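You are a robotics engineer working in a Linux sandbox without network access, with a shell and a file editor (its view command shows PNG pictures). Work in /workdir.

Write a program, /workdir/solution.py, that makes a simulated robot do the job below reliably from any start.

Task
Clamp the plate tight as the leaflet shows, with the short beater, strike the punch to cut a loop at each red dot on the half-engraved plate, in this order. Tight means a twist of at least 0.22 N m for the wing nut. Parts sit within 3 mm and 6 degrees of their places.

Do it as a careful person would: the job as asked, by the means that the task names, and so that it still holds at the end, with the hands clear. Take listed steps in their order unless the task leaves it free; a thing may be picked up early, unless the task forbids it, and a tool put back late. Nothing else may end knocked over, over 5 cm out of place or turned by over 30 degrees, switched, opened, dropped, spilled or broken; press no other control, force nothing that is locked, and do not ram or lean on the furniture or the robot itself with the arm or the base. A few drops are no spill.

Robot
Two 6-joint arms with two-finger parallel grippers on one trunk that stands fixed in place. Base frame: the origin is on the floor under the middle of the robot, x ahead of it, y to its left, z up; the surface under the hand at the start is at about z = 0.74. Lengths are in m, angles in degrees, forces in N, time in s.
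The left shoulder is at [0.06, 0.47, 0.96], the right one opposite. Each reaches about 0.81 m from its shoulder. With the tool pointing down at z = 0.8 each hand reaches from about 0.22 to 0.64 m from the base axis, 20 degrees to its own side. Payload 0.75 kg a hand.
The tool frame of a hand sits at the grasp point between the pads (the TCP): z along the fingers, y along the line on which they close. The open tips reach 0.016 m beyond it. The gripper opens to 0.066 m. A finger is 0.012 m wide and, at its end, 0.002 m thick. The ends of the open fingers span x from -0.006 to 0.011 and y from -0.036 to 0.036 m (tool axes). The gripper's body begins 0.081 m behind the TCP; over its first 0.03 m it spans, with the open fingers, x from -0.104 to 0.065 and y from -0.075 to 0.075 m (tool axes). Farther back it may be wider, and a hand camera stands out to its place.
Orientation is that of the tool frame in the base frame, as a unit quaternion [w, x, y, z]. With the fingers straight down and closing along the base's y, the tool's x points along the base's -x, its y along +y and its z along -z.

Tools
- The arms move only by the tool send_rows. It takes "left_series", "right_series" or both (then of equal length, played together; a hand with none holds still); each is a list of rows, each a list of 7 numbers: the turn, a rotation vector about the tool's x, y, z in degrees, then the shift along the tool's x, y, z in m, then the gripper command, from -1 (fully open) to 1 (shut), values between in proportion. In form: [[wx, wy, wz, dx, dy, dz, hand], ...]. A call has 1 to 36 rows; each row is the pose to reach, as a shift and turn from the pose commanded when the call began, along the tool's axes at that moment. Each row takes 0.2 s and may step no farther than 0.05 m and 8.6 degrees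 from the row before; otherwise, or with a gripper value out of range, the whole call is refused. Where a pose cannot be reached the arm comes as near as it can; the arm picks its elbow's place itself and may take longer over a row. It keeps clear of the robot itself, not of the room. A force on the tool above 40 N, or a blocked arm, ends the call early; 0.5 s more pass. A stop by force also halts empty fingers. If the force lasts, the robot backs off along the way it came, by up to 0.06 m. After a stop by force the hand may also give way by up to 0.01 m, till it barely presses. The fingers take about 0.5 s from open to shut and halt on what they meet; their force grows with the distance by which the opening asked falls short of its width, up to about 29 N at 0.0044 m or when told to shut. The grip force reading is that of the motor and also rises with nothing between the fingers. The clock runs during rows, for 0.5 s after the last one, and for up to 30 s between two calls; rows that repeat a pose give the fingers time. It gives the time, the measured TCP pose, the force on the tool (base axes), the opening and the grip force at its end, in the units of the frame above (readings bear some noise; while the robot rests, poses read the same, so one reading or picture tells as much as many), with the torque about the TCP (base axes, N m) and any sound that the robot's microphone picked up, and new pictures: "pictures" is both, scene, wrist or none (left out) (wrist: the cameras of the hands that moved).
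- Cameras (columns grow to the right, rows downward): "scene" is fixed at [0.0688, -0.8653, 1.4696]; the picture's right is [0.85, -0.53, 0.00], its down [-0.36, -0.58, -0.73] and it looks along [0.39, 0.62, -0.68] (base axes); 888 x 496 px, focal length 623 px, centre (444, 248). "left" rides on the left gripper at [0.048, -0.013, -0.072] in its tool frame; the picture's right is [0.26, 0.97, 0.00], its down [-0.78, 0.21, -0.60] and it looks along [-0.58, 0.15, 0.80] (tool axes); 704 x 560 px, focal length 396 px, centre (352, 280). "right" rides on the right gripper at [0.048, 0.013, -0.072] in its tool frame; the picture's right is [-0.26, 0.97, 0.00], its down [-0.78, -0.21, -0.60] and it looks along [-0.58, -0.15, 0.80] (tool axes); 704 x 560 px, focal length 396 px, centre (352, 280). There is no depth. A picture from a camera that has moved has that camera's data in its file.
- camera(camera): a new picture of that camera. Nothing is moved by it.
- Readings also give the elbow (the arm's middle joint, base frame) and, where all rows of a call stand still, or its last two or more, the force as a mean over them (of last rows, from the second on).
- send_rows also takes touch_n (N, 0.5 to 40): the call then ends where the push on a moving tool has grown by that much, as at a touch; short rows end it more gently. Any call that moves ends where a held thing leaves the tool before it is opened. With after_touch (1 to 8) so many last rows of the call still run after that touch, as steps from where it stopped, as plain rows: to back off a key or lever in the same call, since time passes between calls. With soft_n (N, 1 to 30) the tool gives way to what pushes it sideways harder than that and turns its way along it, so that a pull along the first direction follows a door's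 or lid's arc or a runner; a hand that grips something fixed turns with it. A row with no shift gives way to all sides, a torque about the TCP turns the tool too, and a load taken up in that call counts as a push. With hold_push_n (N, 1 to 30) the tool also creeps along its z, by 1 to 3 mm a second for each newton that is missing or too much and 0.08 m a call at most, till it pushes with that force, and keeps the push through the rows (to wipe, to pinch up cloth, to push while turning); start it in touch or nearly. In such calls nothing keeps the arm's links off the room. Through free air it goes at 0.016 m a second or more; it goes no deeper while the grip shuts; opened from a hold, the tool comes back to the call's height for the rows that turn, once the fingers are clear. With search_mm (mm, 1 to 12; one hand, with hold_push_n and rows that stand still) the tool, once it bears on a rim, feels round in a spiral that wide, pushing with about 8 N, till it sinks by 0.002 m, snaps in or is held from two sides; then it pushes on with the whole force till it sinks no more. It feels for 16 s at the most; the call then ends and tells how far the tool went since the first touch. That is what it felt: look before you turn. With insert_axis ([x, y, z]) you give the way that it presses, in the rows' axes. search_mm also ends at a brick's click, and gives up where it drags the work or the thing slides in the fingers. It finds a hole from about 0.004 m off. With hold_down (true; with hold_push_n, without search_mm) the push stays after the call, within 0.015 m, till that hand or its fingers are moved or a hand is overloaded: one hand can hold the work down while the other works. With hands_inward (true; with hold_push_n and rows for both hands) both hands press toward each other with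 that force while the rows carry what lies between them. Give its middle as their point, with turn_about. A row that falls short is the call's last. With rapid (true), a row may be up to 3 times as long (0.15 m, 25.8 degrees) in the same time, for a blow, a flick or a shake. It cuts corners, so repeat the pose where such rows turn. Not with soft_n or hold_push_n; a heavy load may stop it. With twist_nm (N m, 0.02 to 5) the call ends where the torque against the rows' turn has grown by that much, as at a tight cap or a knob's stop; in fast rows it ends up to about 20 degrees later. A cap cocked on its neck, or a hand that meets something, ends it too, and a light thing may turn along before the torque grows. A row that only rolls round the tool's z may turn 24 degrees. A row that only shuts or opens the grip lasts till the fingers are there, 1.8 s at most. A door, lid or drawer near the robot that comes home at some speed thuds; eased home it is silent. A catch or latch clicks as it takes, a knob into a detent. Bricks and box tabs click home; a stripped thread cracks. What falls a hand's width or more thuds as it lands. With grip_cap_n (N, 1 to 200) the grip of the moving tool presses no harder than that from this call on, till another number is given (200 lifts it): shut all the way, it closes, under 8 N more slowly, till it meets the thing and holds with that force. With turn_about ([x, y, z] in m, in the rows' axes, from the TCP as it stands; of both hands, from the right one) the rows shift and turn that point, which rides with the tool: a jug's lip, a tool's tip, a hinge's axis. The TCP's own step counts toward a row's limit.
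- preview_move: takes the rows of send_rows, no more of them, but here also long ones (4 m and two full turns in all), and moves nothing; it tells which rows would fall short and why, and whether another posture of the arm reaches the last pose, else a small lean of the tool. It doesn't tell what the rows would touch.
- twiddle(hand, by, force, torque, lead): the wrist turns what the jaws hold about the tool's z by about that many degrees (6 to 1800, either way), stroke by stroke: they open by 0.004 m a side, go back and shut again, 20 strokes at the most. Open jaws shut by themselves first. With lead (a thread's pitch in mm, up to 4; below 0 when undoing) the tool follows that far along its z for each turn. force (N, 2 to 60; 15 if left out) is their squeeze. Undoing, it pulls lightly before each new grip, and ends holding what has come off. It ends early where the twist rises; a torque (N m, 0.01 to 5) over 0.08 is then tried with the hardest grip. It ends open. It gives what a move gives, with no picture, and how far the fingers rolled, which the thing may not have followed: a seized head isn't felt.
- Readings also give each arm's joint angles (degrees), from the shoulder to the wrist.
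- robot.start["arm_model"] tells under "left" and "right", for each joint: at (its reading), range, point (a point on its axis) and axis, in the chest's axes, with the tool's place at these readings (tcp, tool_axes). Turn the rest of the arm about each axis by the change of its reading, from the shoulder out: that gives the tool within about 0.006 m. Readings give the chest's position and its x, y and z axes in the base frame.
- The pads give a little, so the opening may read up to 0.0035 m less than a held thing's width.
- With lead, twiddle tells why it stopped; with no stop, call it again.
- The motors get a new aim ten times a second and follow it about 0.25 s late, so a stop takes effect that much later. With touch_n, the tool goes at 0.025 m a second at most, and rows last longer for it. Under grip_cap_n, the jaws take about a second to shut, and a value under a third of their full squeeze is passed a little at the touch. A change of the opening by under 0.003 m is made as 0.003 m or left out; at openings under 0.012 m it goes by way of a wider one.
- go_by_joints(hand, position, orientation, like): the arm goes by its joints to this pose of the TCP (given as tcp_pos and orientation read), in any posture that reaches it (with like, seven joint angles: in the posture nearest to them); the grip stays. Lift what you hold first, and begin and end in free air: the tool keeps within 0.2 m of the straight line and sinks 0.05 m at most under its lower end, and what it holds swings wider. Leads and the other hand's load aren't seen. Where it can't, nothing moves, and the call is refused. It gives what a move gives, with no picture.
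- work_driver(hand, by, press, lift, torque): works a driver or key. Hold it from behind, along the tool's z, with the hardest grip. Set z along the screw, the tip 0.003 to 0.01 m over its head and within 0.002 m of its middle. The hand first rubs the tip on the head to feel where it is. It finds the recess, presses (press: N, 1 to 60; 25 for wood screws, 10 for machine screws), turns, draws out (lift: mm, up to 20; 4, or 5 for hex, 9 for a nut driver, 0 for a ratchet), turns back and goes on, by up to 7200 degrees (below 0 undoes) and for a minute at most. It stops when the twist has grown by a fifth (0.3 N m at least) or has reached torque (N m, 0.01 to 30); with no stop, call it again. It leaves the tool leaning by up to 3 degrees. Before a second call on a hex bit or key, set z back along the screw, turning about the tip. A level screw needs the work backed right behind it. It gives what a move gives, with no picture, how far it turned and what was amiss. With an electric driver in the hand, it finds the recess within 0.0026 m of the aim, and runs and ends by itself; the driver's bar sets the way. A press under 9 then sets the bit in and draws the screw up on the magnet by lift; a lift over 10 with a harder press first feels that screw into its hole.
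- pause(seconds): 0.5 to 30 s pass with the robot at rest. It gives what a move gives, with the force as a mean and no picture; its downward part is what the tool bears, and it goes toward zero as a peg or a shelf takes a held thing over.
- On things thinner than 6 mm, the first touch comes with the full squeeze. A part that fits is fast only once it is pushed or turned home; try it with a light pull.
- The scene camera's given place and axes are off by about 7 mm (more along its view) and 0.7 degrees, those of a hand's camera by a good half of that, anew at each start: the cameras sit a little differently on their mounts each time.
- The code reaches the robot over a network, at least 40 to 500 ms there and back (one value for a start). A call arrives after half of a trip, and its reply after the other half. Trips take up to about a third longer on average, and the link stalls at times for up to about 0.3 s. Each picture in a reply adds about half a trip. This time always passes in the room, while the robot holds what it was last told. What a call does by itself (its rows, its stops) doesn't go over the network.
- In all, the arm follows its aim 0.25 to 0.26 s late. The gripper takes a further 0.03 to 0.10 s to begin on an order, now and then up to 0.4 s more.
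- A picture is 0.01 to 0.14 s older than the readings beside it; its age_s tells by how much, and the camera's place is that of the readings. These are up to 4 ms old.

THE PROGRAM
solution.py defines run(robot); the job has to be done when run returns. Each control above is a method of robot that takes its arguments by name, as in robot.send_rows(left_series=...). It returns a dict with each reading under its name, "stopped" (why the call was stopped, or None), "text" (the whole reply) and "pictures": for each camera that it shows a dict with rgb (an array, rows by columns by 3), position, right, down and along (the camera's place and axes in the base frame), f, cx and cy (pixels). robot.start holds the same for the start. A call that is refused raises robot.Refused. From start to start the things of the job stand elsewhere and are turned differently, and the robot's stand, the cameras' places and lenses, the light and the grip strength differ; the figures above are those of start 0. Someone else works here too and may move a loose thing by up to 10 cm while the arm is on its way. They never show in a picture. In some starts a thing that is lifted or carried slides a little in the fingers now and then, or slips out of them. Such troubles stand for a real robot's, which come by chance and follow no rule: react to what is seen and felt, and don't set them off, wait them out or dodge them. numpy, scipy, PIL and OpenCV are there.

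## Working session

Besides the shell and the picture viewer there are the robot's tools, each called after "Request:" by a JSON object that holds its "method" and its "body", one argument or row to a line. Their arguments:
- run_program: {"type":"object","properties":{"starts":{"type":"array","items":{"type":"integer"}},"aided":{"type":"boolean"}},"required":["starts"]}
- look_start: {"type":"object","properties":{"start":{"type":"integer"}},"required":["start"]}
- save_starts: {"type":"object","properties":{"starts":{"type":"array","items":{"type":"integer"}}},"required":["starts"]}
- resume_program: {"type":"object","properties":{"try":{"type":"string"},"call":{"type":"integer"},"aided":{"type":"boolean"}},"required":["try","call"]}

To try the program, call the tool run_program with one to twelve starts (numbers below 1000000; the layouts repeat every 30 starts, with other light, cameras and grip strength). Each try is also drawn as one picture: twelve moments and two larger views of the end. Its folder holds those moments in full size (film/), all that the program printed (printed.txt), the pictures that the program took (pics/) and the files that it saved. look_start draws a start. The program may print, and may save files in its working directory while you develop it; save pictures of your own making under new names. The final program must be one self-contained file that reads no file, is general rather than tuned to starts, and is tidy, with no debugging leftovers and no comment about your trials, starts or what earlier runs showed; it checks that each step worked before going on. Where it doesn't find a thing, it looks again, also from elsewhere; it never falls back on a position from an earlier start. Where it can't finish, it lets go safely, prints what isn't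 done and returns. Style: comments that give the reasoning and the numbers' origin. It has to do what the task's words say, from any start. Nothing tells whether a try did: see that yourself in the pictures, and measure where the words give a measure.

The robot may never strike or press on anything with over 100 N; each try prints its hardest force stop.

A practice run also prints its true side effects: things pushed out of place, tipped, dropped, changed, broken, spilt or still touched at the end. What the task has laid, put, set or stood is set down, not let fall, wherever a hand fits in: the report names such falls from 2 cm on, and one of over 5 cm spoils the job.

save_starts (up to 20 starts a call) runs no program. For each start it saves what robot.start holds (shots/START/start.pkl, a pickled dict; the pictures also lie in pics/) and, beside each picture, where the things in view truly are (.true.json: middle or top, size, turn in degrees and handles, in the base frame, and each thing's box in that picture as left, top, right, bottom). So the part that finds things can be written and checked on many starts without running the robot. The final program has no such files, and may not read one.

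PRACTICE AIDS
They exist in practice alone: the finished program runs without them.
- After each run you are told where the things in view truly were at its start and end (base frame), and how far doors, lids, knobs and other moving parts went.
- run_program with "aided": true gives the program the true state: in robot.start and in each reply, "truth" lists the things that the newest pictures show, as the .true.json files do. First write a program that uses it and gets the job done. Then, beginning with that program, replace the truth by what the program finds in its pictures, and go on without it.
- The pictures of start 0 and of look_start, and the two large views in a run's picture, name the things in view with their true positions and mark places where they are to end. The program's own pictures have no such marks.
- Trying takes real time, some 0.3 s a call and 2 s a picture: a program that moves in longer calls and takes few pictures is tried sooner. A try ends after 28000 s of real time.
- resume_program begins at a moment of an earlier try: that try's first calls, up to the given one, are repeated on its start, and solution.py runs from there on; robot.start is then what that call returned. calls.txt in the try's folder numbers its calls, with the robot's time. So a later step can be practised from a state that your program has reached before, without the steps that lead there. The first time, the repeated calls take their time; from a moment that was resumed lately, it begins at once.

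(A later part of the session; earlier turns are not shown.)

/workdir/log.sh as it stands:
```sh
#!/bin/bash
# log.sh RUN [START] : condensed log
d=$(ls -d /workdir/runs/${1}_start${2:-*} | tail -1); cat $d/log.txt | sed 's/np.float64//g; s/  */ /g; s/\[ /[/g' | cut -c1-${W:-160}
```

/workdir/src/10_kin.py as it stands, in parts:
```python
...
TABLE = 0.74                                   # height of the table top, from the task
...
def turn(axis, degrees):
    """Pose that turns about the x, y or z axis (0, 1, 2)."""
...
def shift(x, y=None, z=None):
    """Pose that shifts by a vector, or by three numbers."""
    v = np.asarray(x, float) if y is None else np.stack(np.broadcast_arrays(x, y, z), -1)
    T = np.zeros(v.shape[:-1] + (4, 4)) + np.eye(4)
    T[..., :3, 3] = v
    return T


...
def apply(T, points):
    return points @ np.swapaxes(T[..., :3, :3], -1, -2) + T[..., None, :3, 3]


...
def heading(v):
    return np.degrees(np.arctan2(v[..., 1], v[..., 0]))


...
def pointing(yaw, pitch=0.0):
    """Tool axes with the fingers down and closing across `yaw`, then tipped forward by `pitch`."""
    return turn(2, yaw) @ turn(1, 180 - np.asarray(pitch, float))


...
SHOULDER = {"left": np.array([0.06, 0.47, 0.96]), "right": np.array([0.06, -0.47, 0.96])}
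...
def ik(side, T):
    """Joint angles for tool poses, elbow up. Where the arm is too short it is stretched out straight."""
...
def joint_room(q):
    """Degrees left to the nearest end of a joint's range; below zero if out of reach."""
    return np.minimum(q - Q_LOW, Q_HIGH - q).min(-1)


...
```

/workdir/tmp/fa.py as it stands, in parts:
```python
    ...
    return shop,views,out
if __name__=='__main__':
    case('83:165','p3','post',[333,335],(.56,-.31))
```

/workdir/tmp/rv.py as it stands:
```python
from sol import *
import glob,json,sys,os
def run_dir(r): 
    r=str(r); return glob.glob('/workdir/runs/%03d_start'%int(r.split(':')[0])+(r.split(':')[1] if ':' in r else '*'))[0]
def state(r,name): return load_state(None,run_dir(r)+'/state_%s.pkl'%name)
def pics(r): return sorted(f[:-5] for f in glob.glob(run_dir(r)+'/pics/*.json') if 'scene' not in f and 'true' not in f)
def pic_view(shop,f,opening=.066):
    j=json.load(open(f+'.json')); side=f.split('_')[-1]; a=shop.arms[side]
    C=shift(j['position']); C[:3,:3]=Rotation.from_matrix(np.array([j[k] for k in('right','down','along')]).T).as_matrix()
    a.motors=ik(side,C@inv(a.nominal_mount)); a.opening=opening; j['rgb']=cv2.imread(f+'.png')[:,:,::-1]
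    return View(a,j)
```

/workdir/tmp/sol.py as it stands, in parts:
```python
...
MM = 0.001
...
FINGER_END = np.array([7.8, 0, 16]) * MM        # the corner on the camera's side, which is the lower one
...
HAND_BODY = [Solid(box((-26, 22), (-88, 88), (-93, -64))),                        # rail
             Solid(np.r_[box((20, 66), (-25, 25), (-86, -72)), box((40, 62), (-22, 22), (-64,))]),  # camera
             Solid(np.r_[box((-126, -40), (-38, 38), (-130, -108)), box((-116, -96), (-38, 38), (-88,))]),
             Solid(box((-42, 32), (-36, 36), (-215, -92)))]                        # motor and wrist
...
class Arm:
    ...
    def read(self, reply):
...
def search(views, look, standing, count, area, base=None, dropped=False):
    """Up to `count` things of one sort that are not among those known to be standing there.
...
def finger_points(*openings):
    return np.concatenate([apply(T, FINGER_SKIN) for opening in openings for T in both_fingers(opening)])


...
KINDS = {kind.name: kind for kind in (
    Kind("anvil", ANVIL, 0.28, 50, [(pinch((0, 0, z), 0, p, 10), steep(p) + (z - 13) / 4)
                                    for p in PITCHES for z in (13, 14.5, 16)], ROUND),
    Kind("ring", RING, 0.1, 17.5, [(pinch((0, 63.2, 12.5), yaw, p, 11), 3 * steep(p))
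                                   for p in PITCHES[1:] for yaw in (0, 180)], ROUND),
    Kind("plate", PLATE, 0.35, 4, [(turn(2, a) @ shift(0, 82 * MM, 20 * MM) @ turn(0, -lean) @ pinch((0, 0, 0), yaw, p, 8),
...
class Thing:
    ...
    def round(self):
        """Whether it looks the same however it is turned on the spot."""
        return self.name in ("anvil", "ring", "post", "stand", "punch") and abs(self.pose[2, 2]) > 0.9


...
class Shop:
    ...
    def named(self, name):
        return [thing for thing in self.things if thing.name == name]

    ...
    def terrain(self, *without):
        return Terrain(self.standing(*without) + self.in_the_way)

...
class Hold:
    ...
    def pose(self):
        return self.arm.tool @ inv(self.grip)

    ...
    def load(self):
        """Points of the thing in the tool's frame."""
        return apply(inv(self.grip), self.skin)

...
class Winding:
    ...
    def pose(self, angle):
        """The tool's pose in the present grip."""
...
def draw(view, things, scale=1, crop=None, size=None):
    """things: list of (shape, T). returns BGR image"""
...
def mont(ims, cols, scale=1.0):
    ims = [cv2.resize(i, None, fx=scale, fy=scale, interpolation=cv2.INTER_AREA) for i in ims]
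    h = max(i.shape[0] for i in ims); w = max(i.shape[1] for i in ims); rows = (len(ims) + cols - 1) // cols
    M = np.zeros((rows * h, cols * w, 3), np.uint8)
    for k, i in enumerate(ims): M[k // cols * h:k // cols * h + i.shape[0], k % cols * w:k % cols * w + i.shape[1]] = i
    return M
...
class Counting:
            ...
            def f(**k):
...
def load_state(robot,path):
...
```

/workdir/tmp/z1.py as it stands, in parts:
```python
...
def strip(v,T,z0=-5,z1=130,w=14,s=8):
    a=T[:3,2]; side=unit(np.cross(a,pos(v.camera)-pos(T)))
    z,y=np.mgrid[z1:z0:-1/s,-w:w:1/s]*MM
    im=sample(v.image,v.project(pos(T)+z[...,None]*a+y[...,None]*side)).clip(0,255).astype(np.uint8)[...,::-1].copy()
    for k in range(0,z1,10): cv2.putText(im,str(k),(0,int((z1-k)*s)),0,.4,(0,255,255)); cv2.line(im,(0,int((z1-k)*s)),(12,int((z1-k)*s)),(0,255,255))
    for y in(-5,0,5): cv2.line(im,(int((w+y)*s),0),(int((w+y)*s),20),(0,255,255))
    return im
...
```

```bash
cd /workdir && W=170 ./log.sh 083 156 | awk -F'[][ ]' '$2>=1207 && $2<=1290' | grep -v "line_up\|descend\|anchor\|strap strap" | head -50; for s in 150 151 152 154 155 157 159 179; do echo "$s: $(grep ' stroke ' runs/083_start$s/log.txt | grep 'True' | sed 's/.*stroke //' | sed 's/\[[0-9. ]*\]$//' | tr -s ' ' | tr '\n' '|')"; done
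```

```text
[1207 2224s] hover HUB 6 w 58.0 G 0 Mz 0.03 miss [-2. -0.4 9.2] dq [0.08 -0.23 1.07 -0.03 -0.08 -0.04]
[1208 2225s] glance nut m0.85/61 [-0.1 -1.25 0.5 ] lag -1 [109.6 3.9 64.7] y41.0 t0 [110.7 2.9 45.7] y2.0 t0 #129
[1214 2233s] grip HUB 4 w 15.4 G 34 Mz 0.03 miss [-1.3 -0.5 -2. ] dq [-0.02 0.12 0.02 -0.29 0.58 0.2 ]
[1222 2246s] stroke 2292 False True [0.3 0.32 0.42 0.44 0.13 0.1 ] [15.4 5. 4.6 4.1 4.1 6.5 9.8]
[1225 2254s] glance nut m0.96/78 [-1.14 0.03 0.63] lag 16 [109.6 3.9 64.7] y-12.0 t0 [110.7 2.9 45.7] y0.0 t0 #130
[1225 2254s] advance False True 53.15 0.6307
[1226 2257s] hover tips 56 w 58.0 G 0 Mz 0.15 miss [-1.5 -1.2 5. ] dq [0.08 -0.19 1.66 -0.33 -0.37 -0.04]
[1227 2258s] glance nut m0.76/99 [0.35 0.49 0.83] lag 0 [109.6 3.9 64.7] y-12.0 t0 [110.7 2.9 45.7] y0.0 t0 #131
[1231 2263s] grip tips 56 w 39.7 G 22 Mz -0.04 miss [-0.8 1.9 -2.6] dq [0.13 0.63 -1.42 -0.09 0.99 0.52]
[1237 2273s] stroke 2321 False True [0.12 0.23 -0.05] [39.7 40.8 40.6 39.8]
[1241 2280s] glance nut m0.95/73 [-0.26 -0.04 0.71] lag 44 [109.6 3.9 64.7] y-13.0 t0 [110.7 2.9 45.7] y0.0 t0 #132
[1241 2280s] advance False True 1.571 0.7134
[1244 2291s] glance nut m0.99/82 [-0.06 -0.37 1.05] lag 1 [-53.6 95.8 65.7] y-47.0 t0 [-53.6 95.8 45.7] y-59.0 t0 #133
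[1245 2294s] hover tips 90 w 57.7 G 0 Mz -0.03 miss [2.3 -2.7 10.1] dq [0. 0.63 -0.48 -0.1 -0.03 0.15]
[1246 2295s] glance nut m0.96/114 [0.04 0.54 0.97] lag -0 [-53.6 95.8 65.7] y-47.0 t0 [-53.6 95.8 45.7] y-59.0 t0 #134
[1251 2302s] grip tips 90 w 40.6 G 29 Mz -0.03 miss [-0.4 -0.3 -0.4] dq [-0.02 0.55 0.65 0.02 -0.52 -0.01]
[1259 2313s] stroke 2140 False False [0.01 -0.03 0.03 0.02 0.07 0.03]
[1260 2316s] hover tips 105 w 57.7 G 0 Mz 0.00 miss [1.2 -1.5 -2.4] dq [0.05 0.56 -0.78 -0.04 0.04 0.22]
[1261 2317s] glance nut m0.95/91 [-0.11 -0.01 0.95] lag 0 [-53.6 95.8 64.7] y133.0 t0 [-53.6 95.8 45.7] y-59.0 t0 #135
[1262 2318s] grip tips 105 w 39.6 G 22 Mz 0.02 miss [0.1 -0.6 -2.4] dq [0.05 0.55 -0.79 -0.15 0.46 0.22]
[1274 2334s] stroke 2258 True False [0.06 0.1 0.12 0.13 0.15 0.16 0.22 0.26 0.38 0.43] [39.6 39.6 39.6 39.6 39.6 39.6 39.6 39.6 39.7 39.8 39.8]
[1277 2340s] glance nut m0.91/66 [-0.04 -0.1 1.22] lag 0 [-53.6 95.8 64.7] y15.0 t0 [-54.6 95.7 45.7] y-60.0 t0 #136
[1277 2340s] advance True True 118.4 1.222
[1280 2350s] glance nut m0.97/67 [0.45 -0.28 1.25] lag -0 [-51.1 -92.2 64.7] y-141.0 t0 [-51.1 -91.2 45.7] y62.0 t0 #137
[1281 2354s] hover tips 105 w 58.0 G 0 Mz -0.06 miss [-1.5 -2.1 8.5] dq [-0.02 0.08 0.98 -0.15 -0.01 0.05]
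[1282 2355s] glance nut m0.62/85 [-0.27 0.08 0.59] lag 0 [-51.1 -92.2 64.7] y-141.0 t0 [-51.1 -91.2 45.7] y62.0 t0 #138
[1287 2362s] grip tips 105 w 38.8 G 18 Mz 0.10 miss [2.5 -1. 0.1] dq [-0.08 0.34 -0.56 -0.15 0.38 -0.12]
150: 2297 False True [0.24 0.29 0.38] |2327 True False [0.34 0.42 0.54 0.63] |2165 True False [0.07 0.06 0.06 0.02 0.07 0.09 0.12 0.52 0.42] |2255 True False [0.09 0.12 0.11 0.12 0.25 0.22 0.31 0.29 0.42 0.48] |
151: 2151 False True [] |2270 True False [0.55 0.5 ] |2144 False True |2254 True False [0.13 0.03 0.08 0.14 0.11 0.14 0.24 0.34 0.44] |2249 True False [0.05 0.01 0.01 0.12 0.15 0.17 0.18 0.28 0.34 0.4 ] |
152: 2283 False True [0.25 0.22] |2320 True False [-0.05 0.18 0.39 0.5 0.53] |2272 True False [0.33 0.37 0.31 0.55] |2271 False True [0.08 0.03 0.05 0.07 0.11 0.13 0.19 0.22 0.27 0.18 0.27] |2271 True False [0.32 0.34 0.55] |
154: 2163 False True [ 0.01 -0. ] |2204 False True [0.06 0.07] |2269 True False [0.12 0.22 0.28 0.33 0.39] |2238 False True [0.32 0.52] |2205 True False [0.08 0.1 0.12 0.24 0.33 0.4 0.42] |
155: 2212 True False [-0. 0.02 0.07 0.08 0.23 0.36 0.44] |2248 True False [0.28 0.46 0.69] |2202 True False [0.05 0.02 0.05 0.15 0.18 0.34 0.39] |
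157: 2113 False True |2304 False True [0.05 0.03 0.17 0.16 0.15 0.22 0.38 0.26 0.44] |2326 False True [ 0.19 0.29 -0.13] |2256 True False [0.08 0.13 0.09 0.14 0.16 0.24 0.27 0.31 0.38 0.47] |2286 False True [ 0. -0.01 0.02 0.05 0.08 0.15 0.17 0.24 0.29 0.37 0.3 0.24 -0.04] |2270 True False [0.47 0.45] |
159: 2107 False True |2144 False True |2197 False True [-0. 0.06 0.11] |2287 False True [0.23 0.11 0.19 0.3 0.25 0.34 0.29] |2322 False True [ 0.18 0.26 -0.01] |2273 True False [0.15 0.16 0.14 0.17 0.12 0.28 0.25 0.39 0.43] |2284 False True [ 0.03 0.06 0.11 0.08 0.1 0.12 0.21 0.16 0.31 0.32 0.34 0.24 -0.1 ] |2264 True False [0.4 0.46] |
179: 2259 False True [ 0.15 0.2 0.18 0.25 0.32 0.17 0.21 0.06 -0.1 ] |2259 False True [ 0.09 0.16 -0.12 -0.09] |2178 False True [0.07 0.09 0.05] |2273 True False [0.07 0.15 0.15 0.22 0.26 0.33 0.41 0.35] |2277 True False [0.26 0.25 0.49 0.68] |
```

```bash
cd /workdir && n=$(grep -n "stroke 2165" runs/083_start150/log.txt | cut -d: -f1); sed -n "$((n-16)),$((n+5))p" runs/083_start150/log.txt | tr -s ' ' | cut -c1-210; echo; grep " stroke " runs/083_start150/log.txt | tr -s ' ' | cut -c1-110 | sed -n 1,28p
```

```text
[1233 1945s] strap strap m0.75/87 -0.08845 0.2996
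[1235 1948s] line_up 1 1.531 0.5389
[1236 1949s] descend 0 0.5 0.2659 1.866 14.09
[1238 1952s] grip HUB 2 w 13.5 G 32 Mz 0.01 miss [0.2 0. 1.5] dq [-0.13 0.14 0.3 0. -0.08 -0. ]
[1244 1959s] stroke 2327 True False [0.34 0.42 0.54 0.63] [13.5 9.5 9.5 9.5 10.6]
[1247 1965s] glance nut m0.86/84 [-0.47 -0.23 1.82] lag 16 [112.4 3.3 64.7] y13.0 t0 [113.4 2.3 45.7] y-2.0 t0 #121
[1247 1965s] strap strap m0.99/74 -0.8588 0.3883
[1247 1965s] advance True False 29.01 1.816
[1250 1976s] glance nut m0.99/76 [ 0.27 -0.54 0.9 ] lag -0 [-50.6 95.5 65.7] y-52.0 t0 [-50.6 95.5 46.7] y-56.0 t1 #122
[1250 1976s] strap strap m1.00/62 4.178 0.3128
[1251 1979s] hover tips 105 w 57.6 G 0 Mz 0.02 miss [ 1.5 -4.9 15.1] dq [-0.01 0.08 -0.34 -0.4 -0.12 -0.15]
[1252 1980s] glance nut m0.96/76 [-0.32 0.75 0.61] lag -0 [-50.6 95.5 65.7] y-52.0 t0 [-50.6 95.5 46.7] y-56.0 t1 #123
[1252 1980s] strap strap m1.00/61 4.041 0.3545
[1253 1981s] line_up 1 1.219 0.4759
[1256 1984s] descend 2 0.5 -0.08266 1.887 14.35
[1259 1989s] grip tips 105 w 40.1 G 31 Mz -0.04 miss [ 0.8 1.1 -3.7] dq [ 0.08 0.13 -0.03 0.04 -0.41 -0.04]
[1270 2000s] stroke 2165 True False [0.07 0.06 0.06 0.02 0.07 0.09 0.12 0.52 0.42] [40.1 40.1 40.1 40.1 40.1 40.1 40.1 40.1 40.3 40.7]
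[1273 2008s] glance nut m1.00/65 [-0. -0.7 0.96] lag 6 [-50.6 95.5 64.7] y121.0 t0 [-51.6 94.5 45.7] y-57.0 t0 #124
[1273 2008s] strap strap m1.00/60 3.075 0.3565
[1273 2008s] advance True True 187.5 0.9559
[1276 2018s] glance nut m0.91/87 [0.27 0.57 1.27] lag -0 [-48.5 -92.5 65.7] y44.0 t0 [-48.5 -92.5 45.7] y62.0 t0 #125
[1276 2018s] strap strap m0.96/74 1.481 0.2786

[534 977s] stroke 155 False False [ 0. -0. 0.06 -0.08 0.04 0.03 -0.02 -0.02 -0. -0. ]
[556 1002s] stroke 336 False False [-0.01 0.01 0.02 0.04 -0.02 -0. -0.01 -0.05 -0.01 0.04 -0. 0.03]
[566 1016s] stroke 517 False False [ 0.02 0.05 0.01 -0.03 0.01 -0.02]
[576 1030s] stroke 697 False False [ 0.04 -0. 0.06 0.02 0.03 0. ]
[592 1050s] stroke 876 False False [ 0.04 0.03 0.01 0.03 -0.02 0.01]
[602 1064s] stroke 1056 False False [-0.03 -0.04 0.01 -0.01 -0.02 0.01]
[612 1078s] stroke 1235 False False [-0.03 -0.04 0.02 -0.02 0.01 0.01]
[622 1093s] stroke 1416 False False [-0.04 -0.02 -0.02 -0.02 0.01 -0.02]
[632 1106s] stroke 1596 False False [-0.03 -0.02 0.04 -0.01 -0.01 -0.03]
[647 1126s] stroke 1776 False False [-0. 0.02 0.04 0.03 0.04 0.03]
[657 1140s] stroke 1956 False False [ 0.03 -0.01 0.02 -0.04 -0.01 -0.02]
[681 1174s] stroke 171 False False [ 0. 0.05 -0.06 0.02 -0.01 0.04 -0.04 -0.01 0.02 -0.03 0.04]
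[704 1200s] stroke 352 False False [ 0.02 0.04 -0.01 0.06 -0.02 0. 0.01 0.05 0.01 0.02 0.01 -0.02]
[717 1219s] stroke 531 False False [-0.04 -0.03 0.03 0.03 0.05 -0.01]
[732 1238s] stroke 711 False False [-0.06 -0.01 -0.03 -0.01 0.01 0.01]
[742 1252s] stroke 891 False False [-0.03 0.03 -0.04 -0.01 -0.01 0.03]
[752 1266s] stroke 1070 False False [ 0.01 -0.01 0.05 -0.02 -0.02 0.03]
[762 1280s] stroke 1250 False False [ 0. -0.02 -0.01 -0.02 -0.01 -0.01]
[772 1294s] stroke 1430 False False [-0.01 -0.01 0.02 -0.04 0.03 -0.02]
[782 1308s] stroke 1610 False False [ 0. -0. 0.01 -0.01 -0.04 -0.02]
[798 1328s] stroke 1792 False False [ 0.02 0.02 -0.03 -0.01 -0.01 0.04]
[808 1342s] stroke 1972 False False [ 0.02 0.01 0.06 0.03 0.02 -0.03]
[824 1371s] stroke 79 False False [ 0. -0.06 0.01 0.03 0.07]
[841 1395s] stroke 169 False False [ 0.06 -0.02 -0.01 -0.02 -0.08 -0.09]
[854 1414s] stroke 259 False False [-0.03 0.02 0.02 0.02 0.02 -0.09]
[870 1437s] stroke 349 False False [ 0.08 0.01 -0.02 -0.03 0.06 0.07]
[884 1457s] stroke 438 False False [-0.03 -0.01 0.03 0.04 0.06 0.09]
[900 1480s] stroke 528 False False [-0.03 0. -0.04 0.04 0.14 0.1 ]
```

```bash
cd /workdir/tmp && cat > far.py <<'E'
from rv import *
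import time
shop=state('83:164','last')
t=[s for s in shop.named('strap') if not s.placed][0]
print(t.middle,heading(t.pose[:3,0]),np.linalg.norm((t.middle-SHOULDER['right'])[:2]))
kind=KINDS['strap']; terrain=shop.terrain(t)
# reach of the finger's end near the table by pitch and roll
for roll in (0,180):
  for pitch in (45,55,60,65,70,75,80):
    for r in np.arange(.6,.82,.002):
        T=shift(SHOULDER['right'][0]+r,SHOULDER['right'][1],TABLE+.003)@pointing(0,pitch)@turn(2,roll)@shift(-FINGER_END)
        q=ik('right',T); room=joint_room(q+np.array([0,-1.3,4,0,0,0]))
        if not room>1.5: break
        last=(r,q)
    corners=np.concatenate([s.corners for s in HAND_BODY])
    print(roll,pitch,'reach %.3f'%last[0],last[1].round(),'body gap %.1f finger gap %.1f'%((apply(T,corners)[:,2].min()-TABLE)*1e3,(apply(T,finger_points(.006))[:,2].min()-TABLE)*1e3))
E
python3 far.py; sed -n 60,209p ../src/10_kin.py
```

```text
[ 0.83 -0.41  0.75] 141.82424902328282 0.7712208862092185


def shift(x, y=None, z=None):
    """Pose that shifts by a vector, or by three numbers."""
    v = np.asarray(x, float) if y is None else np.stack(np.broadcast_arrays(x, y, z), -1)
    T = np.zeros(v.shape[:-1] + (4, 4)) + np.eye(4)
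    T[..., :3, 3] = v
    return T


def twist(v):
    """Pose from a shift and a rotation vector in radians (six numbers)."""
    T = shift(v[:3])
    T[:3, :3] = Rotation.from_rotvec(v[3:]).as_matrix()
    return T


def untwist(T):
    return np.concatenate([pos(T), Rotation.from_matrix(T[..., :3, :3]).as_rotvec()], -1)


def inv(T):
    return np.linalg.inv(T)


def pos(T):
    return T[..., :3, 3]


def apply(T, points):
    return points @ np.swapaxes(T[..., :3, :3], -1, -2) + T[..., None, :3, 3]


def angle_between(a, b):
    return np.degrees(np.arccos(np.clip((unit(a) * unit(b)).sum(-1), -1, 1)))


def heading(v):
    return np.degrees(np.arctan2(v[..., 1], v[..., 0]))


def wrap(degrees, period=360):
    return (degrees + period / 2) % period - period / 2


def about(point, T):
    """The motion T, carried out about a point instead of the origin."""
    return shift(point) @ T @ shift(-np.asarray(point))


def pointing(yaw, pitch=0.0):
    """Tool axes with the fingers down and closing across `yaw`, then tipped forward by `pitch`."""
    return turn(2, yaw) @ turn(1, 180 - np.asarray(pitch, float))


# ----------------------------------------------------------------------------------------------
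# Arm kinematics. Lengths and joint ranges are those of robot.start["arm_model"]; the left arm's
# joints 1, 4 and 6 count the other way round.
# ----------------------------------------------------------------------------------------------

SIDES = ("left", "right")
SHOULDER = {"left": np.array([0.06, 0.47, 0.96]), "right": np.array([0.06, -0.47, 0.96])}
JOINT_SIGN = {"left": np.array([-1, 1, 1, -1, 1, -1.0]), "right": np.ones(6)}
UPPER_ARM, FOREARM, HAND = np.array([0.05955, 0, 0.3]), 0.3, 0.2
# Ranges with room for offsets and friction. The elbow stays bent by 9 degrees and the wrist by
# 14, since rows are poses and a straight elbow or wrist leaves the joints undetermined.
Q_LOW = np.array([-100, -60, 20, -165, 14, -168.0])
Q_HIGH = np.array([100, 69, 165, 165, 121, 168.0])


def nearest_side(point):
    return "left" if point[1] > 0 else "right"


def links(side, q):
    """Frames after each of the six joints; the last one is the tool's."""
    waist = shift(SHOULDER[side]) @ turn(2, q[..., 0])
    upper = waist @ turn(1, q[..., 1])
    fore = upper @ shift(UPPER_ARM) @ turn(1, q[..., 2])
    rolled = fore @ shift(FOREARM * EZ) @ turn(2, q[..., 3])
    wrist = rolled @ turn(1, q[..., 4])
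    return waist, upper, fore, rolled, wrist, wrist @ shift(HAND * EZ) @ turn(2, q[..., 5])


def fk(side, q):
    return links(side, q)[-1]


def ik(side, T):
    """Joint angles for tool poses, elbow up. Where the arm is too short it is stretched out straight."""
    w = pos(T) - HAND * T[..., :3, 2] - SHOULDER[side]
    upper, crook = np.linalg.norm(UPPER_ARM), np.arctan2(UPPER_ARM[0], UPPER_ARM[2])
    c = ((w ** 2).sum(-1) - upper ** 2 - FOREARM ** 2) / (2 * upper * FOREARM)
    bend = np.arccos(np.clip(c, -1, 1))
    lean = (np.arctan2(np.hypot(w[..., 0], w[..., 1]), w[..., 2])
            - np.arctan2(FOREARM * np.sin(bend), upper + FOREARM * np.cos(bend)))
    q1, q2, q3 = heading(w), np.degrees(lean - crook), np.degrees(bend + crook)
    M = turn(1, -q2 - q3) @ turn(2, -q1) @ T
    q5 = np.degrees(np.arccos(np.clip(M[..., 2, 2], -1, 1)))
    q6 = np.degrees(np.arctan2(M[..., 2, 1], -M[..., 2, 0]))
    return np.stack([q1, q2, q3, heading(M[..., :3, 2]), q5, q6], -1)


def joint_room(q):
    """Degrees left to the nearest end of a joint's range; below zero if out of reach."""
    return np.minimum(q - Q_LOW, Q_HIGH - q).min(-1)


def posture(side, T, near, point=np.zeros(3), keep=()):
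    """Joint angles for a tool pose. At the end of the reach, or with some joints kept as in `near`,
    the hand tips a little instead, so that `point` (tool frame) still gets to its place."""
    q = ik(side, T)
    if joint_room(q) >= 0 and not keep:
        return q
    if keep or abs(q - near).max() < 45:
        q = np.array(near)
    free = np.setdiff1d(range(6), keep)

    def misses(x):
        q[free] = x
        F = fk(side, q)
        return np.r_[pos((F - T) @ shift(point)) / (0.1 * MM), np.degrees(untwist(F @ inv(T))[3:])]

    low, high = Q_LOW[free], Q_HIGH[free]
    q[free] = least_squares(misses, np.clip(q[free], low + 1e-3, high - 1e-3), bounds=(low, high), max_nfev=40).x
    return q


def jacobian(side, q):
    """Shift (m) and turn (rad) of the tool, in base axes, for one degree of each joint."""
    frames = links(side, q)
    axes = np.array([T[:3, k] for T, k in zip(frames, (2, 1, 1, 2, 1, 2))])
    arms = pos(frames[-1]) - np.array([pos(T) for T in frames])
    return np.radians(np.c_[np.cross(axes, arms), axes].T)


def gravity_torque(side, q, load):
    """N m on each joint from the links (about 0.8, 0.7 and 0.9 kg) and a load at the TCP."""
    frames = links(side, q)
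    s, e, w, t = (pos(frames[k]) for k in (1, 2, 3, 5))
    masses = [(0.8, s + 0.7 * (e - s), 1), (0.73, e + 0.55 * (w - e), 2),
              (0.9, w + 0.4 * (t - w), 5), (load, t, 5)]
    return np.stack([sum((np.cross(c - pos(T), -9.81 * m * EZ) * T[..., :3, k]).sum(-1)
                         for m, c, last in masses if j <= last)
                     for j, (T, k) in enumerate(zip(frames, (2, 1, 1, 2, 1, 2)))], -1)


def lifting_reserve(side, q, load):
    """N m that the shoulder has to spare. It was measured to stall when it lifts against 11.7."""
    return 11.7 - gravity_torque(side, q, load)[..., 1]Traceback (most recent call last):
  File "/workdir/tmp/far.py", line 16, in <module>
    print(roll,pitch,'reach %.3f'%last[0],last[1].round(),'body gap %.1f finger gap %.1f'%((apply(T,corners)[:,2].min()-TABLE)*1e3,(apply(T,finger_points(.006))[:,2].min()-TABLE)*1e3))
                                  ^^^^
NameError: name 'last' is not defined. Did you mean: 'list'?
```

```bash
cd /workdir/tmp && cat > far.py <<'E'
from rv import *
corners=np.concatenate([s.corners for s in HAND_BODY])
r=np.arange(.6,.83,.002)
for pitch in (30,40,45,50,55,60,65,70,75):
    T=shift(SHOULDER['right'][0]+r,SHOULDER['right'][1],TABLE+.003)@pointing(0,pitch)@shift(-FINGER_END)
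    q=ik('right',T); room=joint_room(q+np.array([0,-1.3,4,0,0,0]))
    ok=np.flatnonzero(room>1.5)
    k=ok[-1] if len(ok) else 0
    print(pitch,'reach %.3f'%r[k],len(ok),q[k].round(),q[min(k+5,len(r)-1)].round(),'body gap %.1f finger gap %.1f'%((apply(T[k],corners)[:,2].min()-TABLE)*1e3,(apply(T[k],finger_points(.006))[:,2].min()-TABLE)*1e3))
import pickle
st=pickle.load(open('/workdir/shots/0/start.pkl','rb'))
print([(j['at'],j['range']) for j in st['arm_model']['right']['joints']] if 'joints' in st['arm_model']['right'] else st['arm_model']['right'])
E
python3 far.py
```

```text
30 reach 0.690 46 [ 0. 68. 38.  0. 44.  0.] [ 0. 73. 28.  0. 49.  0.] body gap 45.2 finger gap 3.0
40 reach 0.716 29 [ 0. 68. 41.  0. 30.  0.] [ 0. 72. 33.  0. 35.  0.] body gap 29.4 finger gap 3.0
45 reach 0.726 13 [ 0. 69. 44.  0. 23.  0.] [ 0. 72. 36.  0. 27.  0.] body gap 21.2 finger gap 3.0
50 reach 0.600 0 [  0.  46.  97. 180.  13. 180.] [  0.  47.  94. 180.  11. 180.] body gap 12.9 finger gap 3.0
55 reach 0.600 0 [  0.  47.  99. 180.  21. 180.] [  0.  48.  96. 180.  19. 180.] body gap 4.5 finger gap 3.0
60 reach 0.600 0 [  0.  48. 101. 180.  29. 180.] [  0.  49.  98. 180.  28. 180.] body gap -3.9 finger gap 3.0
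65 reach 0.600 0 [  0.  50. 102. 180.  37. 180.] [  0.  51. 100. 180.  36. 180.] body gap -12.6 finger gap 3.0
70 reach 0.600 0 [  0.  52. 103. 180.  45. 180.] [  0.  53. 100. 180.  43. 180.] body gap -21.6 finger gap -0.2
75 reach 0.600 0 [  0.  55. 103. 180.  53. 180.] [  0.  56. 100. 180.  51. 180.] body gap -30.4 finger gap -6.1
{'at': [17.45, -1.23, 0.0, 79.94, -0.06, 101.87, 17.33], 'range': [[-175.0, 175.0], [-104.0, 70.0], [0.0, 0.0], [2.0, 178.0], [-175.0, 175.0], [-105.0, 126.0], [-175.0, 175.0]], 'point': [[0.06, -0.47, -0.048], [0.06, -0.47, 0.0], [0.06, -0.47, 0.0], [0.1107, -0.4541, 0.3012], [0.2978, -0.3953, 0.3404], [0.3913, -0.3659, 0.3599], [0.3903, -0.3663, 0.2552]], 'axis': [[0.0, 0.0, 1.0], [-0.2998, 0.954, 0.0], [0.0, 0.0, 0.0], [-0.2998, 0.954, 0.0], [0.9355, 0.294, 0.1958], [-0.2996, 0.9541, -0.0011], [-0.0094, -0.0041, -0.9999]], 'slides': [False, False, False, False, False, False, False], 'tcp': [0.3895, -0.3667, 0.1602], 'tool_axes': [[-1.0, -0.001, 0.0086], [-0.0011, 1.0, -0.0041], [-0.0086, -0.0041, -1.0]]}
```

```bash
cd /workdir && grep -H "dropped post" runs/0[5-9]*/log.txt | tr -s ' ' | cut -c1-220; echo; grep -H " met " runs/07[1-9]*/log.txt runs/08*/log.txt | tr -s ' ' | python3 -c "
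import sys,re
import numpy as np
n=0
for l in sys.stdin:
    m=re.search(r'met (\w+) \[(.*)\] (\S+) (\S+)',l); p=np.array(m[2].split(),float); s=float(m[3]); n+=1
    bad=(np.linalg.norm(p)>=4 or s>=10) if m[1]=='nut' else (np.hypot(*p[:2])>=2.2 or p[2]>=3 or s>=4)
    if bad: print(l.strip())
print(n)"
```

```text
runs/058_start117/log.txt:[314 566s] dropped post [ 0.38 -0.15 0.78] [-123.2 -231.6 -10. ] y73.0 t0 [136.8 4.7 20. ] y-8.0 t0 [ -69.6 -177.1 -10. ] y102.0 t0 #42
runs/058_start93/log.txt:[427 920s] dropped post [ 0.55 -0.34 0.85] [-69.8 118.6 19.6] y166.0 t0 [133. 2.9 19.6] y-95.0 t0 [ 66.7 -245.5 -21.4] y-132.0 t90 #50
runs/058_start99/log.txt:[173 361s] dropped post [ 0.54 -0.38 0.77] [ 93.7 -376.3 -10.3] y82.0 t0 [139.8 -3.7 19.7] y99.0 t0 [ 170. -100.9 -10.3] y-9.0 t0 #21
runs/058_start99/log.txt:[192 401s] dropped post [ 0.54 -0.38 0.84] [ 106.5 -397.4 -21.3] y35.0 t90 [139.8 -3.7 19.7] y99.0 t0 [ 170. -100.9 -10.3] y-9.0 t0 #23
runs/083_start155/log.txt:[225 553s] dropped post [ 0.49 -0.38 0.85] [-136.5 -287.1 -10.2] y135.0 t0 [ 39.6 -272.3 -21.2] y-54.0 t90 [ 81. -213.6 -10.2] y88.0 t0 #25
runs/083_start164/log.txt:[277 688s] dropped post [ 0.46 -0.5 0.77] [-167.2 -9. -10.4] y130.0 t0 [ -47.3 -488.3 -10.4] y-64.0 t0 [ 126.1 -222.2 -10.4] y-89.0 t0 #29
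runs/083_start164/log.txt:[329 815s] dropped post [ 0.34 -0.02 0.77] [-183.4 15.9 -21.4] y-149.0 t90 [131.7 2.8 19.6] y-150.0 t0 [ 126.1 -222.2 -10.4] y-89.0 t0 #37
runs/083_start165/log.txt:[264 576s] dropped post [ 0.56 -0.31 0.85] [133.4 4.3 19.9] y66.0 t0 [ 79.3 -297.1 -21.1] y-32.0 t90 [ 118.5 -323.8 -10.1] y-157.0 t0 #30

runs/071_start123/log.txt:[249 661s] met plate [-2.27 0.11 0.21] 0.5435 0.5949
runs/071_start123/log.txt:[283 714s] met plate [ 2.17 1.42 -0.32] 0.9223 -0.9617
runs/071_start142/log.txt:[371 779s] met nut [ 0.21 0.54 -0.12] 13.87 -25.59
runs/071_start143/log.txt:[175 371s] met plate [ 2.27 -1.02 1. ] 0.9402 1.283
runs/071_start143/log.txt:[198 406s] met plate [2.26 0.01 0.71] 0.7281 1.443
runs/071_start148/log.txt:[139 324s] met plate [-3.52 -5.84 5.39] 2.633 -7.026
runs/083_start152/log.txt:[154 340s] met plate [ 0.29 -2.56 -3.79] 4.421 1.695
runs/083_start155/log.txt:[114 324s] met anvil [1.4 0.06 2.81] 6.037 -30.12
runs/083_start159/log.txt:[124 258s] met plate [-3.04 3.29 4.72] 3.38 -0.1189
runs/083_start174/log.txt:[153 352s] met plate [ 0.78 -2.34 1.75] 0.4091 -1.846
runs/083_start174/log.txt:[189 418s] met plate [ 2.32 -1.23 0.2 ] 0.9024 1.93
runs/083_start174/log.txt:[297 652s] met post [-0.12 0.2 -1.64] 5.452 -9.866
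runs/083_start179/log.txt:[149 377s] met plate [-1.31 -2.29 1.74] 1.129 -1.514
274
```

```bash
cd /workdir/tmp && cat > cases.py <<'E'
from rv import *
import re,pickle
cases=[]
for R in sorted(glob.glob('/workdir/runs/0[5-9]*')):
    if not os.path.exists(R+'/log.txt') or not os.path.exists(R+'/state_cal.pkl'): continue
    L=open(R+'/log.txt').read().split('\n')
    if not any(re.search(r'find \w+ \d \[.*\] \[',l) for l in L): continue
    P=sorted(f[:-5] for f in glob.glob(R+'/pics/*.json') if 'scene' not in f and 'true' not in f)
    small=lambda f: cv2.resize(cv2.imread(f),(44,35),interpolation=cv2.INTER_AREA).astype(np.float32)
    S=None
    def index(n):
        global S
        if S is None: S=np.array([small(f+'.png') for f in P])
        return int(np.argmin(abs(S-small(R+'/d%03d.jpg'%n)).mean((1,2,3))))
    st,last,used='cal',None,0
    for i,l in enumerate(L):
        if m:=re.search(r'STATE (\w+)',l): st=m[1]
        if m:=re.search(r'#(\d+)$',l): last,used=int(m[1]),0
        if (m:=re.search(r'find (\w+) 0 \[(.*?)\] \[(.*?)\]',l)) and last and not used:
            used=1; k=index(last)
            nxt=next((int(x[1]) for x in (re.search(r'#(\d+)$',y) for y in L[i:]) if x),None)
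            k2=index(nxt) if nxt else len(P)
            take=next((y for y in L[i:] if ' take ' in y),'')
            cases.append(dict(run=R,state=st,name=m[1],pics=P[k+1:k2],found=np.array(m[3].split(),float),line=l,take=take,before=L[i-3:i]))
            print(R[-12:],st,len(P[k+1:k2]),' '.join(l.split())[:75],'|',' '.join(take.split()[2:5]))
pickle.dump(cases,open('cases.pkl','wb'))
E
timeout 550 python3 cases.py
```

```text
058_start101 p10 2 [528 960s] find nut 0 [np.float64(0.94)] [ 500.83 -275.5 749.99] [ 0. 0.94  | take nut m0.98/104
058_start103 cal 2 [62 162s] find nut 0 [np.float64(0.84)] [650.86 -38.51 750.81] [-0. 0.94 -0 | take anvil m0.70/189
058_start105 cal 22 [94 238s] find strap 0 [np.float64(0.98)] [ 390.69 -228.21 739.52] [-0. -0. | take anvil m0.82/208
058_start105 p6 2 [535 1153s] find strap 0 [np.float64(1.0)] [ 436.79 -265.43 739.52] [-0. 0. | take strap m0.97/149
058_start116 cal 2 [65 176s] find nut 0 [np.float64(0.98)] [ 761.28 -262.43 752.6 ] [-0. 0.94  | take nut m0.88/94
058_start116 cal 2 [80 217s] find nut 0 [np.float64(1.0)] [ 774.69 -241.58 752.42] [ 0. 0.94 - | take strap m1.00/143
058_start116 p8 2 [482 1090s] find nut 0 [np.float64(0.96)] [331.38 -25.29 751.5 ] [ 0. 0.94  | take nut m0.89/120
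058_start116 p8 2 [519 1156s] find nut 0 [np.float64(0.95)] [331.44 -25.18 751.83] [ 0. 0.94  | take nut m0.86/131
058_start116 p8 2 [549 1208s] find nut 0 [np.float64(0.97)] [331.64 -25.3 751.53] [ 0. 0.94 - | take nut m0.85/131
058_start116 p8 2 [577 1258s] find nut 0 [np.float64(0.95)] [331.32 -25.01 751.93] [ 0. 0.94  | take nut m0.87/124
058_start116 p8 2 [615 1319s] find nut 0 [np.float64(0.96)] [331.58 -25.27 751.11] [ 0. 0.94  | take nut m0.83/132
058_start116 p8 2 [656 1386s] find nut 0 [np.float64(0.95)] [331.54 -25.28 751.78] [ 0. 0.94  | take nut m0.87/131
058_start116 p8 2 [688 1442s] find nut 0 [np.float64(0.93)] [331.55 -25.09 751.75] [ 0. 0.94  | take nut m0.86/124
058_start116 p8 2 [717 1493s] find nut 0 [np.float64(0.96)] [331.63 -25.11 751.57] [ 0. 0.94  | take nut m0.85/130
058_start116 p8 2 [750 1548s] find nut 0 [np.float64(0.93)] [331.68 -25.11 751.35] [ 0. 0.94  | take nut m0.85/131
058_start116 p8 2 [794 1617s] find nut 0 [np.float64(0.98)] [331.55 -25.07 751.39] [ 0. 0.94  | take nut m0.85/131
058_start116 p8 2 [833 1681s] find nut 0 [np.float64(0.95)] [354.95 -47.54 752.04] [ 0. 0.94  | take nut m0.87/125
058_start117 p3 2 [322 584s] find post 0 [np.float64(0.71)] [ 380.29 -144.17 739.56] [ 0. -0. | take post m0.77/114
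058_start117 p6 2 [458 828s] find strap 0 [np.float64(1.0)] [ 558.2 -351.12 740.07] [-0. -0.  | take strap m0.97/154
/058_start90 cal 16 [95 248s] find strap 0 [np.float64(0.97)] [ 506.05 -475.56 740.76] [-0. 0.  | take strap m0.84/141
/058_start90 cal 29 [117 303s] find strap 0 [np.float64(0.88)] [ 328.84 -384.33 740.83] [-0. -0 | take anvil m0.80/204
/058_start91 p8 2 [379 833s] find nut 0 [np.float64(0.73)] [665.91 5.85 751.13] [-0. 0.94 -0. | GIVE UP no
/058_start93 cal 2 [97 267s] find nut 0 [np.float64(0.76)] [ 361.06 -272.83 751.31] [-0. 0.94  | take nut m0.92/122
/058_start93 cal 2 [116 306s] find nut 0 [np.float64(0.76)] [ 703.37 -150.84 752.2 ] [ 0. 0.94 | take anvil m0.77/200
/058_start93 p3 4 [377 814s] find post 0 [np.float64(0.55)] [428.52 23.18 749.26] [-1. 0. -0. | take post m0.93/87
/058_start93 p4 2 [433 934s] find post 0 [np.float64(0.67)] [ 584.72 -376.34 749.1 ] [-1. -0. | take post m0.64/123
/058_start93 p4 2 [453 975s] find post 0 [np.float64(0.72)] [ 478.18 -373.4 749.37] [-1. 0. - | take post m0.51/83
/058_start99 p3 2 [179 373s] find post 0 [np.float64(0.63)] [ 545.14 -379.32 739.83] [0. 0. 1 | take post m0.84/114
/058_start99 p3 2 [198 412s] find post 0 [np.float64(0.66)] [ 567.65 -417.98 749.14] [-1. -0. | take post m0.82/104
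067_start123 cal 4 [92 270s] find nut 0 [np.float64(0.52)] [ 678.57 -216.05 752.48] [-0. 0.94  | take nut m0.91/103
067_start123 cal 2 [114 331s] find nut 0 [np.float64(0.75)] [ 619.6 -277.06 751.7 ] [ 0. 0.94  | 
067_start138 cal 2 [63 184s] find nut 0 [np.float64(0.97)] [ 634.67 -247.48 750.05] [ 0. 0.94  | 
067_start143 cal 2 [62 162s] find nut 0 [np.float64(0.96)] [ 671.52 -203.98 751.72] [ 0. 0.94  | 
067_start146 cal 2 [62 155s] find nut 0 [np.float64(0.98)] [ 753.12 -289.78 752.72] [-0. 0.94  | take nut m0.63/109
067_start146 cal 2 [75 188s] find nut 0 [np.float64(0.99)] [ 761.33 -324.37 752.7 ] [-0. 0.94  | take nut m0.76/129
067_start146 cal 2 [90 224s] find nut 0 [np.float64(0.92)] [ 752.72 -285.61 752.52] [-0. 0.94  | take nut m0.69/101
067_start146 cal 2 [103 257s] find nut 0 [np.float64(0.66)] [ 764.74 -318.08 751.15] [ 0. 0.94 | take nut m0.37/94
067_start146 cal 2 [112 283s] find nut 0 [np.float64(0.68)] [ 764.5 -318.45 751.42] [ 0. 0.94  | take nut m0.44/124
067_start146 cal 2 [121 308s] find nut 0 [np.float64(0.63)] [ 764.93 -318.29 751.33] [ 0. 0.94 | take nut m0.38/105
067_start146 cal 2 [130 334s] find nut 0 [np.float64(0.62)] [ 764.67 -318.47 751.5 ] [ 0. 0.94 | take nut m0.44/108
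067_start146 cal 2 [139 362s] find nut 0 [np.float64(0.91)] [ 762.52 -319.44 752.29] [ 0.15 0. | 
071_start123 cal 8 [94 280s] find nut 0 [np.float64(0.69)] [ 644.95 -235.59 751.5 ] [ 0. 0.94  | take nut m0.91/107
071_start123 cal 8 [107 319s] find nut 0 [np.float64(0.96)] [ 592.32 -287.73 751.67] [ 0. 0.94 | take nut m0.81/124
071_start123 cal 12 [122 361s] find nut 0 [np.float64(0.92)] [ 514.61 -312.68 751.8 ] [ 0. 0.94 | take nut m0.93/111
071_start123 cal 18 [136 401s] find nut 0 [np.float64(0.97)] [ 441.59 -318.67 751.34] [ 0. 0.94 | take anvil m0.80/192
071_start133 p10 2 [513 1011s] find nut 0 [np.float64(0.98)] [625.78 -48.02 750.71] [-0. 0.94  | take nut m0.96/118
071_start133 p10 2 [529 1057s] find nut 0 [np.float64(0.95)] [ 574.49 -112.34 751.6 ] [ 0. 0.9 | take nut m0.93/72
071_start133 p10 2 [544 1106s] find nut 0 [np.float64(0.92)] [ 539.31 -192.18 751.58] [ 0. 0.9 | take nut m0.97/97
071_start136 fetched 10 [92 251s] find anvil 0 [np.float64(0.89)] [355.75 109.11 739.02] [-0. -0. 1 | take anvil m0.82/212
071_start136 p10 25 [471 975s] find nut 0 [np.float64(0.48)] [ 562.06 -112.8 770.25] [-0. 0. 1. | take nut m0.81/85
071_start136 p10 2 [534 1177s] find nut 0 [np.float64(0.7)] [ 582.23 -291.81 749.5 ] [ 0. 0.94 | take nut m0.94/106
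071_start138 cal 2 [62 182s] find nut 0 [np.float64(0.99)] [ 641.78 -300.24 750.36] [-0. 0.94  | take nut m0.92/110
071_start138 cal 5 [76 236s] find nut 0 [np.float64(1.0)] [ 570.08 -347.4 751.05] [-0. 0.94 -0 | take anvil m0.81/203
071_start140 p8 2 [328 631s] find nut 0 [np.float64(0.88)] [491.18 -65.08 803.89] [ 0. 0.94 - | take nut m0.94/114
071_start140 p8 2 [342 670s] find nut 0 [np.float64(0.94)] [406.67 -74.43 804.43] [-0. 0.94 - | take nut m0.79/97
071_start141 cal 2 [68 165s] find strap 0 [np.float64(0.98)] [ 641.4 -210.99 739.36] [-0. -0.  | take nut m0.99/98
071_start141 fetched 14 [127 310s] find anvil 0 [np.float64(0.87)] [322.98 56.42 738.24] [0. 0. 1.] | take anvil m0.70/193
071_start141 p0 2 [172 397s] find ring 0 [np.float64(1.0)] [607.17 183.06 739.66] [-0. 0. 1.] | take ring m0.99/243
071_start142 cal 2 [63 164s] find nut 0 [np.float64(0.97)] [ 500.75 -155.48 750.72] [ 0. 0.94  | take anvil m0.00/200
071_start142 fetched 2 [73 202s] find anvil 0 [np.float64(0.85)] [537.74 565.11 738.69] [-0. -0. 1 | take anvil m0.83/201
071_start143 cal 2 [61 160s] find nut 0 [np.float64(0.92)] [ 642.16 -179.28 752.32] [ 0. 0.94  | take anvil m0.65/205
071_start143 fetched 2 [78 208s] find anvil 0 [np.float64(0.91)] [380.58 421.09 738.5 ] [-0. 0. 1. | take anvil m0.64/206
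071_start143 p5 35 [369 752s] find strap 0 [np.float64(0.37)] [329.8 7.03 739.96] [-0. 0. 1.] | 
071_start145 p0 14 [116 285s] find ring 0 [np.float64(0.99)] [522.07 283.95 740.82] [ 0. -0. 1 | take ring m0.99/222
071_start146 cal 2 [63 155s] find nut 0 [np.float64(0.96)] [ 746.87 -259.69 752.72] [ 0. 0.94  | take nut m0.81/112
071_start146 cal 3 [78 192s] find nut 0 [np.float64(0.91)] [ 716.8 -251.74 753.59] [ 0. 0.94 - | take nut m1.00/93
071_start146 cal 8 [93 234s] find nut 0 [np.float64(0.93)] [ 676.51 -247.84 749.97] [ 0. 0.99  | take nut m0.50/119
071_start146 cal 9 [109 275s] find nut 0 [np.float64(0.95)] [ 611.29 -253.71 752.69] [ 0. 0.94 | take nut m0.97/113
071_start146 cal 15 [123 317s] find nut 0 [np.float64(0.96)] [ 535.5 -243.36 752.59] [ 0. 0.94  | take anvil m0.84/192
071_start146 p8 2 [501 1012s] find nut 0 [np.float64(0.98)] [331.03 -25.17 751.65] [ 0. 0.94  | take nut m0.90/132
071_start146 p8 2 [533 1061s] find nut 0 [np.float64(0.94)] [330.94 -25.2 751.53] [ 0. 0.94 - | take nut m0.91/130
071_start146 p8 2 [569 1114s] find nut 0 [np.float64(0.94)] [350.87 -52.96 750.56] [ 0. 0.99  | take nut m0.72/111
083_start150 cal 14 [91 224s] find strap 0 [np.float64(0.89)] [ 502.87 -474.54 741.15] [-0. 0.  | take strap m1.00/133
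083_start150 cal 31 [115 273s] find strap 0 [np.float64(0.84)] [ 327.45 -382.9 740.53] [-0. -0. | take anvil m0.77/205
083_start150 p0 2 [162 352s] find ring 0 [np.float64(0.99)] [638.46 220.51 739.93] [ 0. -0. 1 | take ring m0.99/255
083_start151 p6 2 [279 576s] find strap 0 [np.float64(0.99)] [ 603.46 -388.29 740.18] [-0. -0 | take strap m1.00/159
083_start152 p10 2 [521 953s] find nut 0 [np.float64(0.84)] [ 503.9 -376. 750.91] [ 0. 0.94 -0 | take nut m0.95/135
083_start154 fetched 2 [60 201s] find anvil 0 [np.float64(0.89)] [298.88 276.9 737.32] [0. 0. 1.] | take anvil m0.75/193
083_start155 p2 2 [231 565s] find post 0 [np.float64(0.77)] [ 492.57 -389.57 748.66] [-1. 0.  | take post m0.52/123
083_start164 cal 2 [57 177s] find strap 0 [np.float64(0.85)] [ 804.53 -398.9 740.13] [ 0. -0.  | take strap m0.98/162
083_start164 cal 2 [73 215s] find strap 0 [np.float64(0.94)] [ 829.09 -408.52 741.63] [ 0. -0. | take anvil m0.88/211
083_start164 fetched 2 [93 280s] find anvil 0 [np.float64(0.91)] [427.89 523.52 738.5 ] [0. 0. 1.] | take anvil m0.91/211
083_start164 p0 2 [146 388s] find ring 0 [np.float64(1.0)] [634.15 224.3 739.88] [-0. 0. 1.] | take ring m1.00/260
083_start164 p2 2 [264 656s] find post 0 [np.float64(0.74)] [ 464.86 -499.79 740.2 ] [0. 0. 1 | take post m0.95/136
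083_start164 p2 2 [283 703s] find post 0 [np.float64(0.74)] [ 461.9 -499.58 740.18] [0. 0. 1. | take post m0.95/128
083_start164 p3 2 [337 838s] find post 0 [np.float64(0.64)] [337.34 -15. 748.81] [-1. -0. 0.] | take post m0.79/128
083_start164 p3 4 [356 894s] find post 0 [np.float64(0.47)] [358.68 82.08 748.77] [-1. -0. -0 | take post m0.72/113
083_start164 p7 28 [524 1305s] find strap 0 [np.float64(0.95)] [ 828.89 -408.37 741.94] [ 0. - | 
083_start165 cal 2 [75 182s] find strap 0 [np.float64(0.94)] [ 485.17 -215.73 738.93] [0. 0. 1 | take strap m1.00/150
083_start165 cal 2 [95 227s] find strap 0 [np.float64(0.99)] [ 368.48 -265.32 738.59] [0. 0. 1 | take anvil m0.89/206
083_start165 p3 2 [270 588s] find post 0 [np.float64(1.0)] [ 588.9 -461.41 748.92] [-1. -0. - | take post m0.60/50
083_start165 p3 2 [291 632s] find post 0 [np.float64(0.67)] [ 779.24 -527.76 749.13] [-1. 0.  | take post m0.03/103
083_start165 p3 4 [300 667s] find post 0 [np.float64(0.37)] [ 649.64 -584.4 738.88] [-0.97 -0 | take post m0.78/41
083_start165 p3 2 [324 719s] find post 0 [np.float64(0.75)] [ 783.02 -530.73 749.17] [-1. 0.  | take post m0.06/104
083_start165 p3 4 [333 766s] find post 0 [np.float64(0.37)] [ 585.62 -577.37 749.02] [-1. -0. | take post m0.76/41
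083_start165 p3 2 [357 818s] find post 0 [np.float64(0.75)] [ 783.12 -528.81 749.14] [-1. 0.  | take post m0.12/86
083_start165 p3 4 [366 865s] find post 0 [np.float64(0.36)] [ 644.8 -582.44 742.05] [-0.97 -0 | take post m0.57/28
083_start165 p3 2 [390 921s] find post 0 [np.float64(0.65)] [ 631.93 -326.36 748.87] [-1. -0. | take post m0.21/24
083_start165 p3 2 [399 947s] find post 0 [np.float64(1.0)] [ 590.96 -457.5 748.94] [-1. 0. -0 | take post m0.68/44
083_start165 p3 2 [417 987s] find post 0 [np.float64(0.67)] [ 779.26 -529.36 749.15] [-1. 0.  | take post m0.02/102
083_start165 p3 8 [426 1035s] find post 0 [np.float64(0.31)] [ 600.11 -578.27 749.04] [-1. -0 | take post m0.78/37
083_start165 p3 2 [458 1117s] find post 0 [np.float64(0.75)] [ 779.32 -529.09 749.16] [-1. 0. | take post m0.05/106
083_start165 p3 8 [467 1160s] find post 0 [np.float64(0.35)] [ 581.83 -577.4 749.02] [-1. -0. | take post m0.27/100
083_start165 p3 2 [488 1233s] find post 0 [np.float64(0.62)] [564.01 89.57 801.09] [-1. -0. - | 
083_start174 p2 4 [301 677s] find post 0 [np.float64(1.0)] [666.01 -13.73 748.82] [-1. -0. -0 | take post m0.00/0
083_start174 p2 2 [315 744s] find post 0 [np.float64(0.71)] [568.52 89.22 801.91] [-1. 0. 0.] | take post m0.00/0
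083_start174 p2 6 [325 779s] find post 0 [np.float64(0.92)] [675.28 -15.31 748.75] [-1. 0. -0 | take post m0.16/134
083_start174 p2 6 [344 868s] find post 0 [np.float64(0.92)] [681.06 -9.69 748.77] [-1. 0. -0. | take post m0.00/0
083_start174 p2 2 [362 966s] find post 0 [np.float64(0.62)] [571.23 82.83 801.76] [-1. -0. 0. | take post m0.00/0
083_start174 p2 6 [372 1002s] find post 0 [np.float64(0.83)] [672.76 -14.18 748.81] [-1. -0.  | take post m0.14/132
083_start174 p2 2 [391 1100s] find post 0 [np.float64(0.86)] [681.25 -9.86 748.8 ] [-1. 0. -0 | 
083_start179 fetched 8 [82 247s] find anvil 0 [np.float64(0.85)] [340.28 50.49 738.64] [-0. 0. 1.] | take anvil m0.45/206
083_start179 p5 2 [286 624s] find strap 0 [np.float64(0.87)] [ 500.63 -343.41 748.74] [-0. 1. | take strap m0.69/169
083_start179 p5 2 [309 678s] find strap 0 [np.float64(1.0)] [ 462.86 -463.7 740.36] [-0. -0.  | take strap m0.98/176
```

```bash
cd /workdir/tmp && cat > fb.py <<'E'
from rv import *
import sol,pickle
cases=[c for c in pickle.load(open('cases.pkl','rb')) if c['name']=='post']
def load(c):
    shop=load_state(None,c['run']+'/state_%s.pkl'%c['state'])
    views=[pic_view(shop,f,0) for f in c['pics'][:4]]
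    return shop,views
if __name__=='__main__':
  ims=[]
  for c in cases:
    if '174' in c['run'] or ('165' in c['run'] and '[270' not in c['line']): continue
    shop,views=load(c); p=c['found']*MM
    if '165' in c['run']: p=np.array([.585,-.262,.749])
    for v in views[:2]:
        im=draw(v,[],crop=(p,.04),size=270); cv2.putText(im,c['run'][-6:]+c['line'][:4],(3,15),0,.5,(0,255,0),1); ims.append(im)
  cv2.imwrite('a.png',mont(ims,6))
E
python3 fb.py
```

```text
(no output)
```

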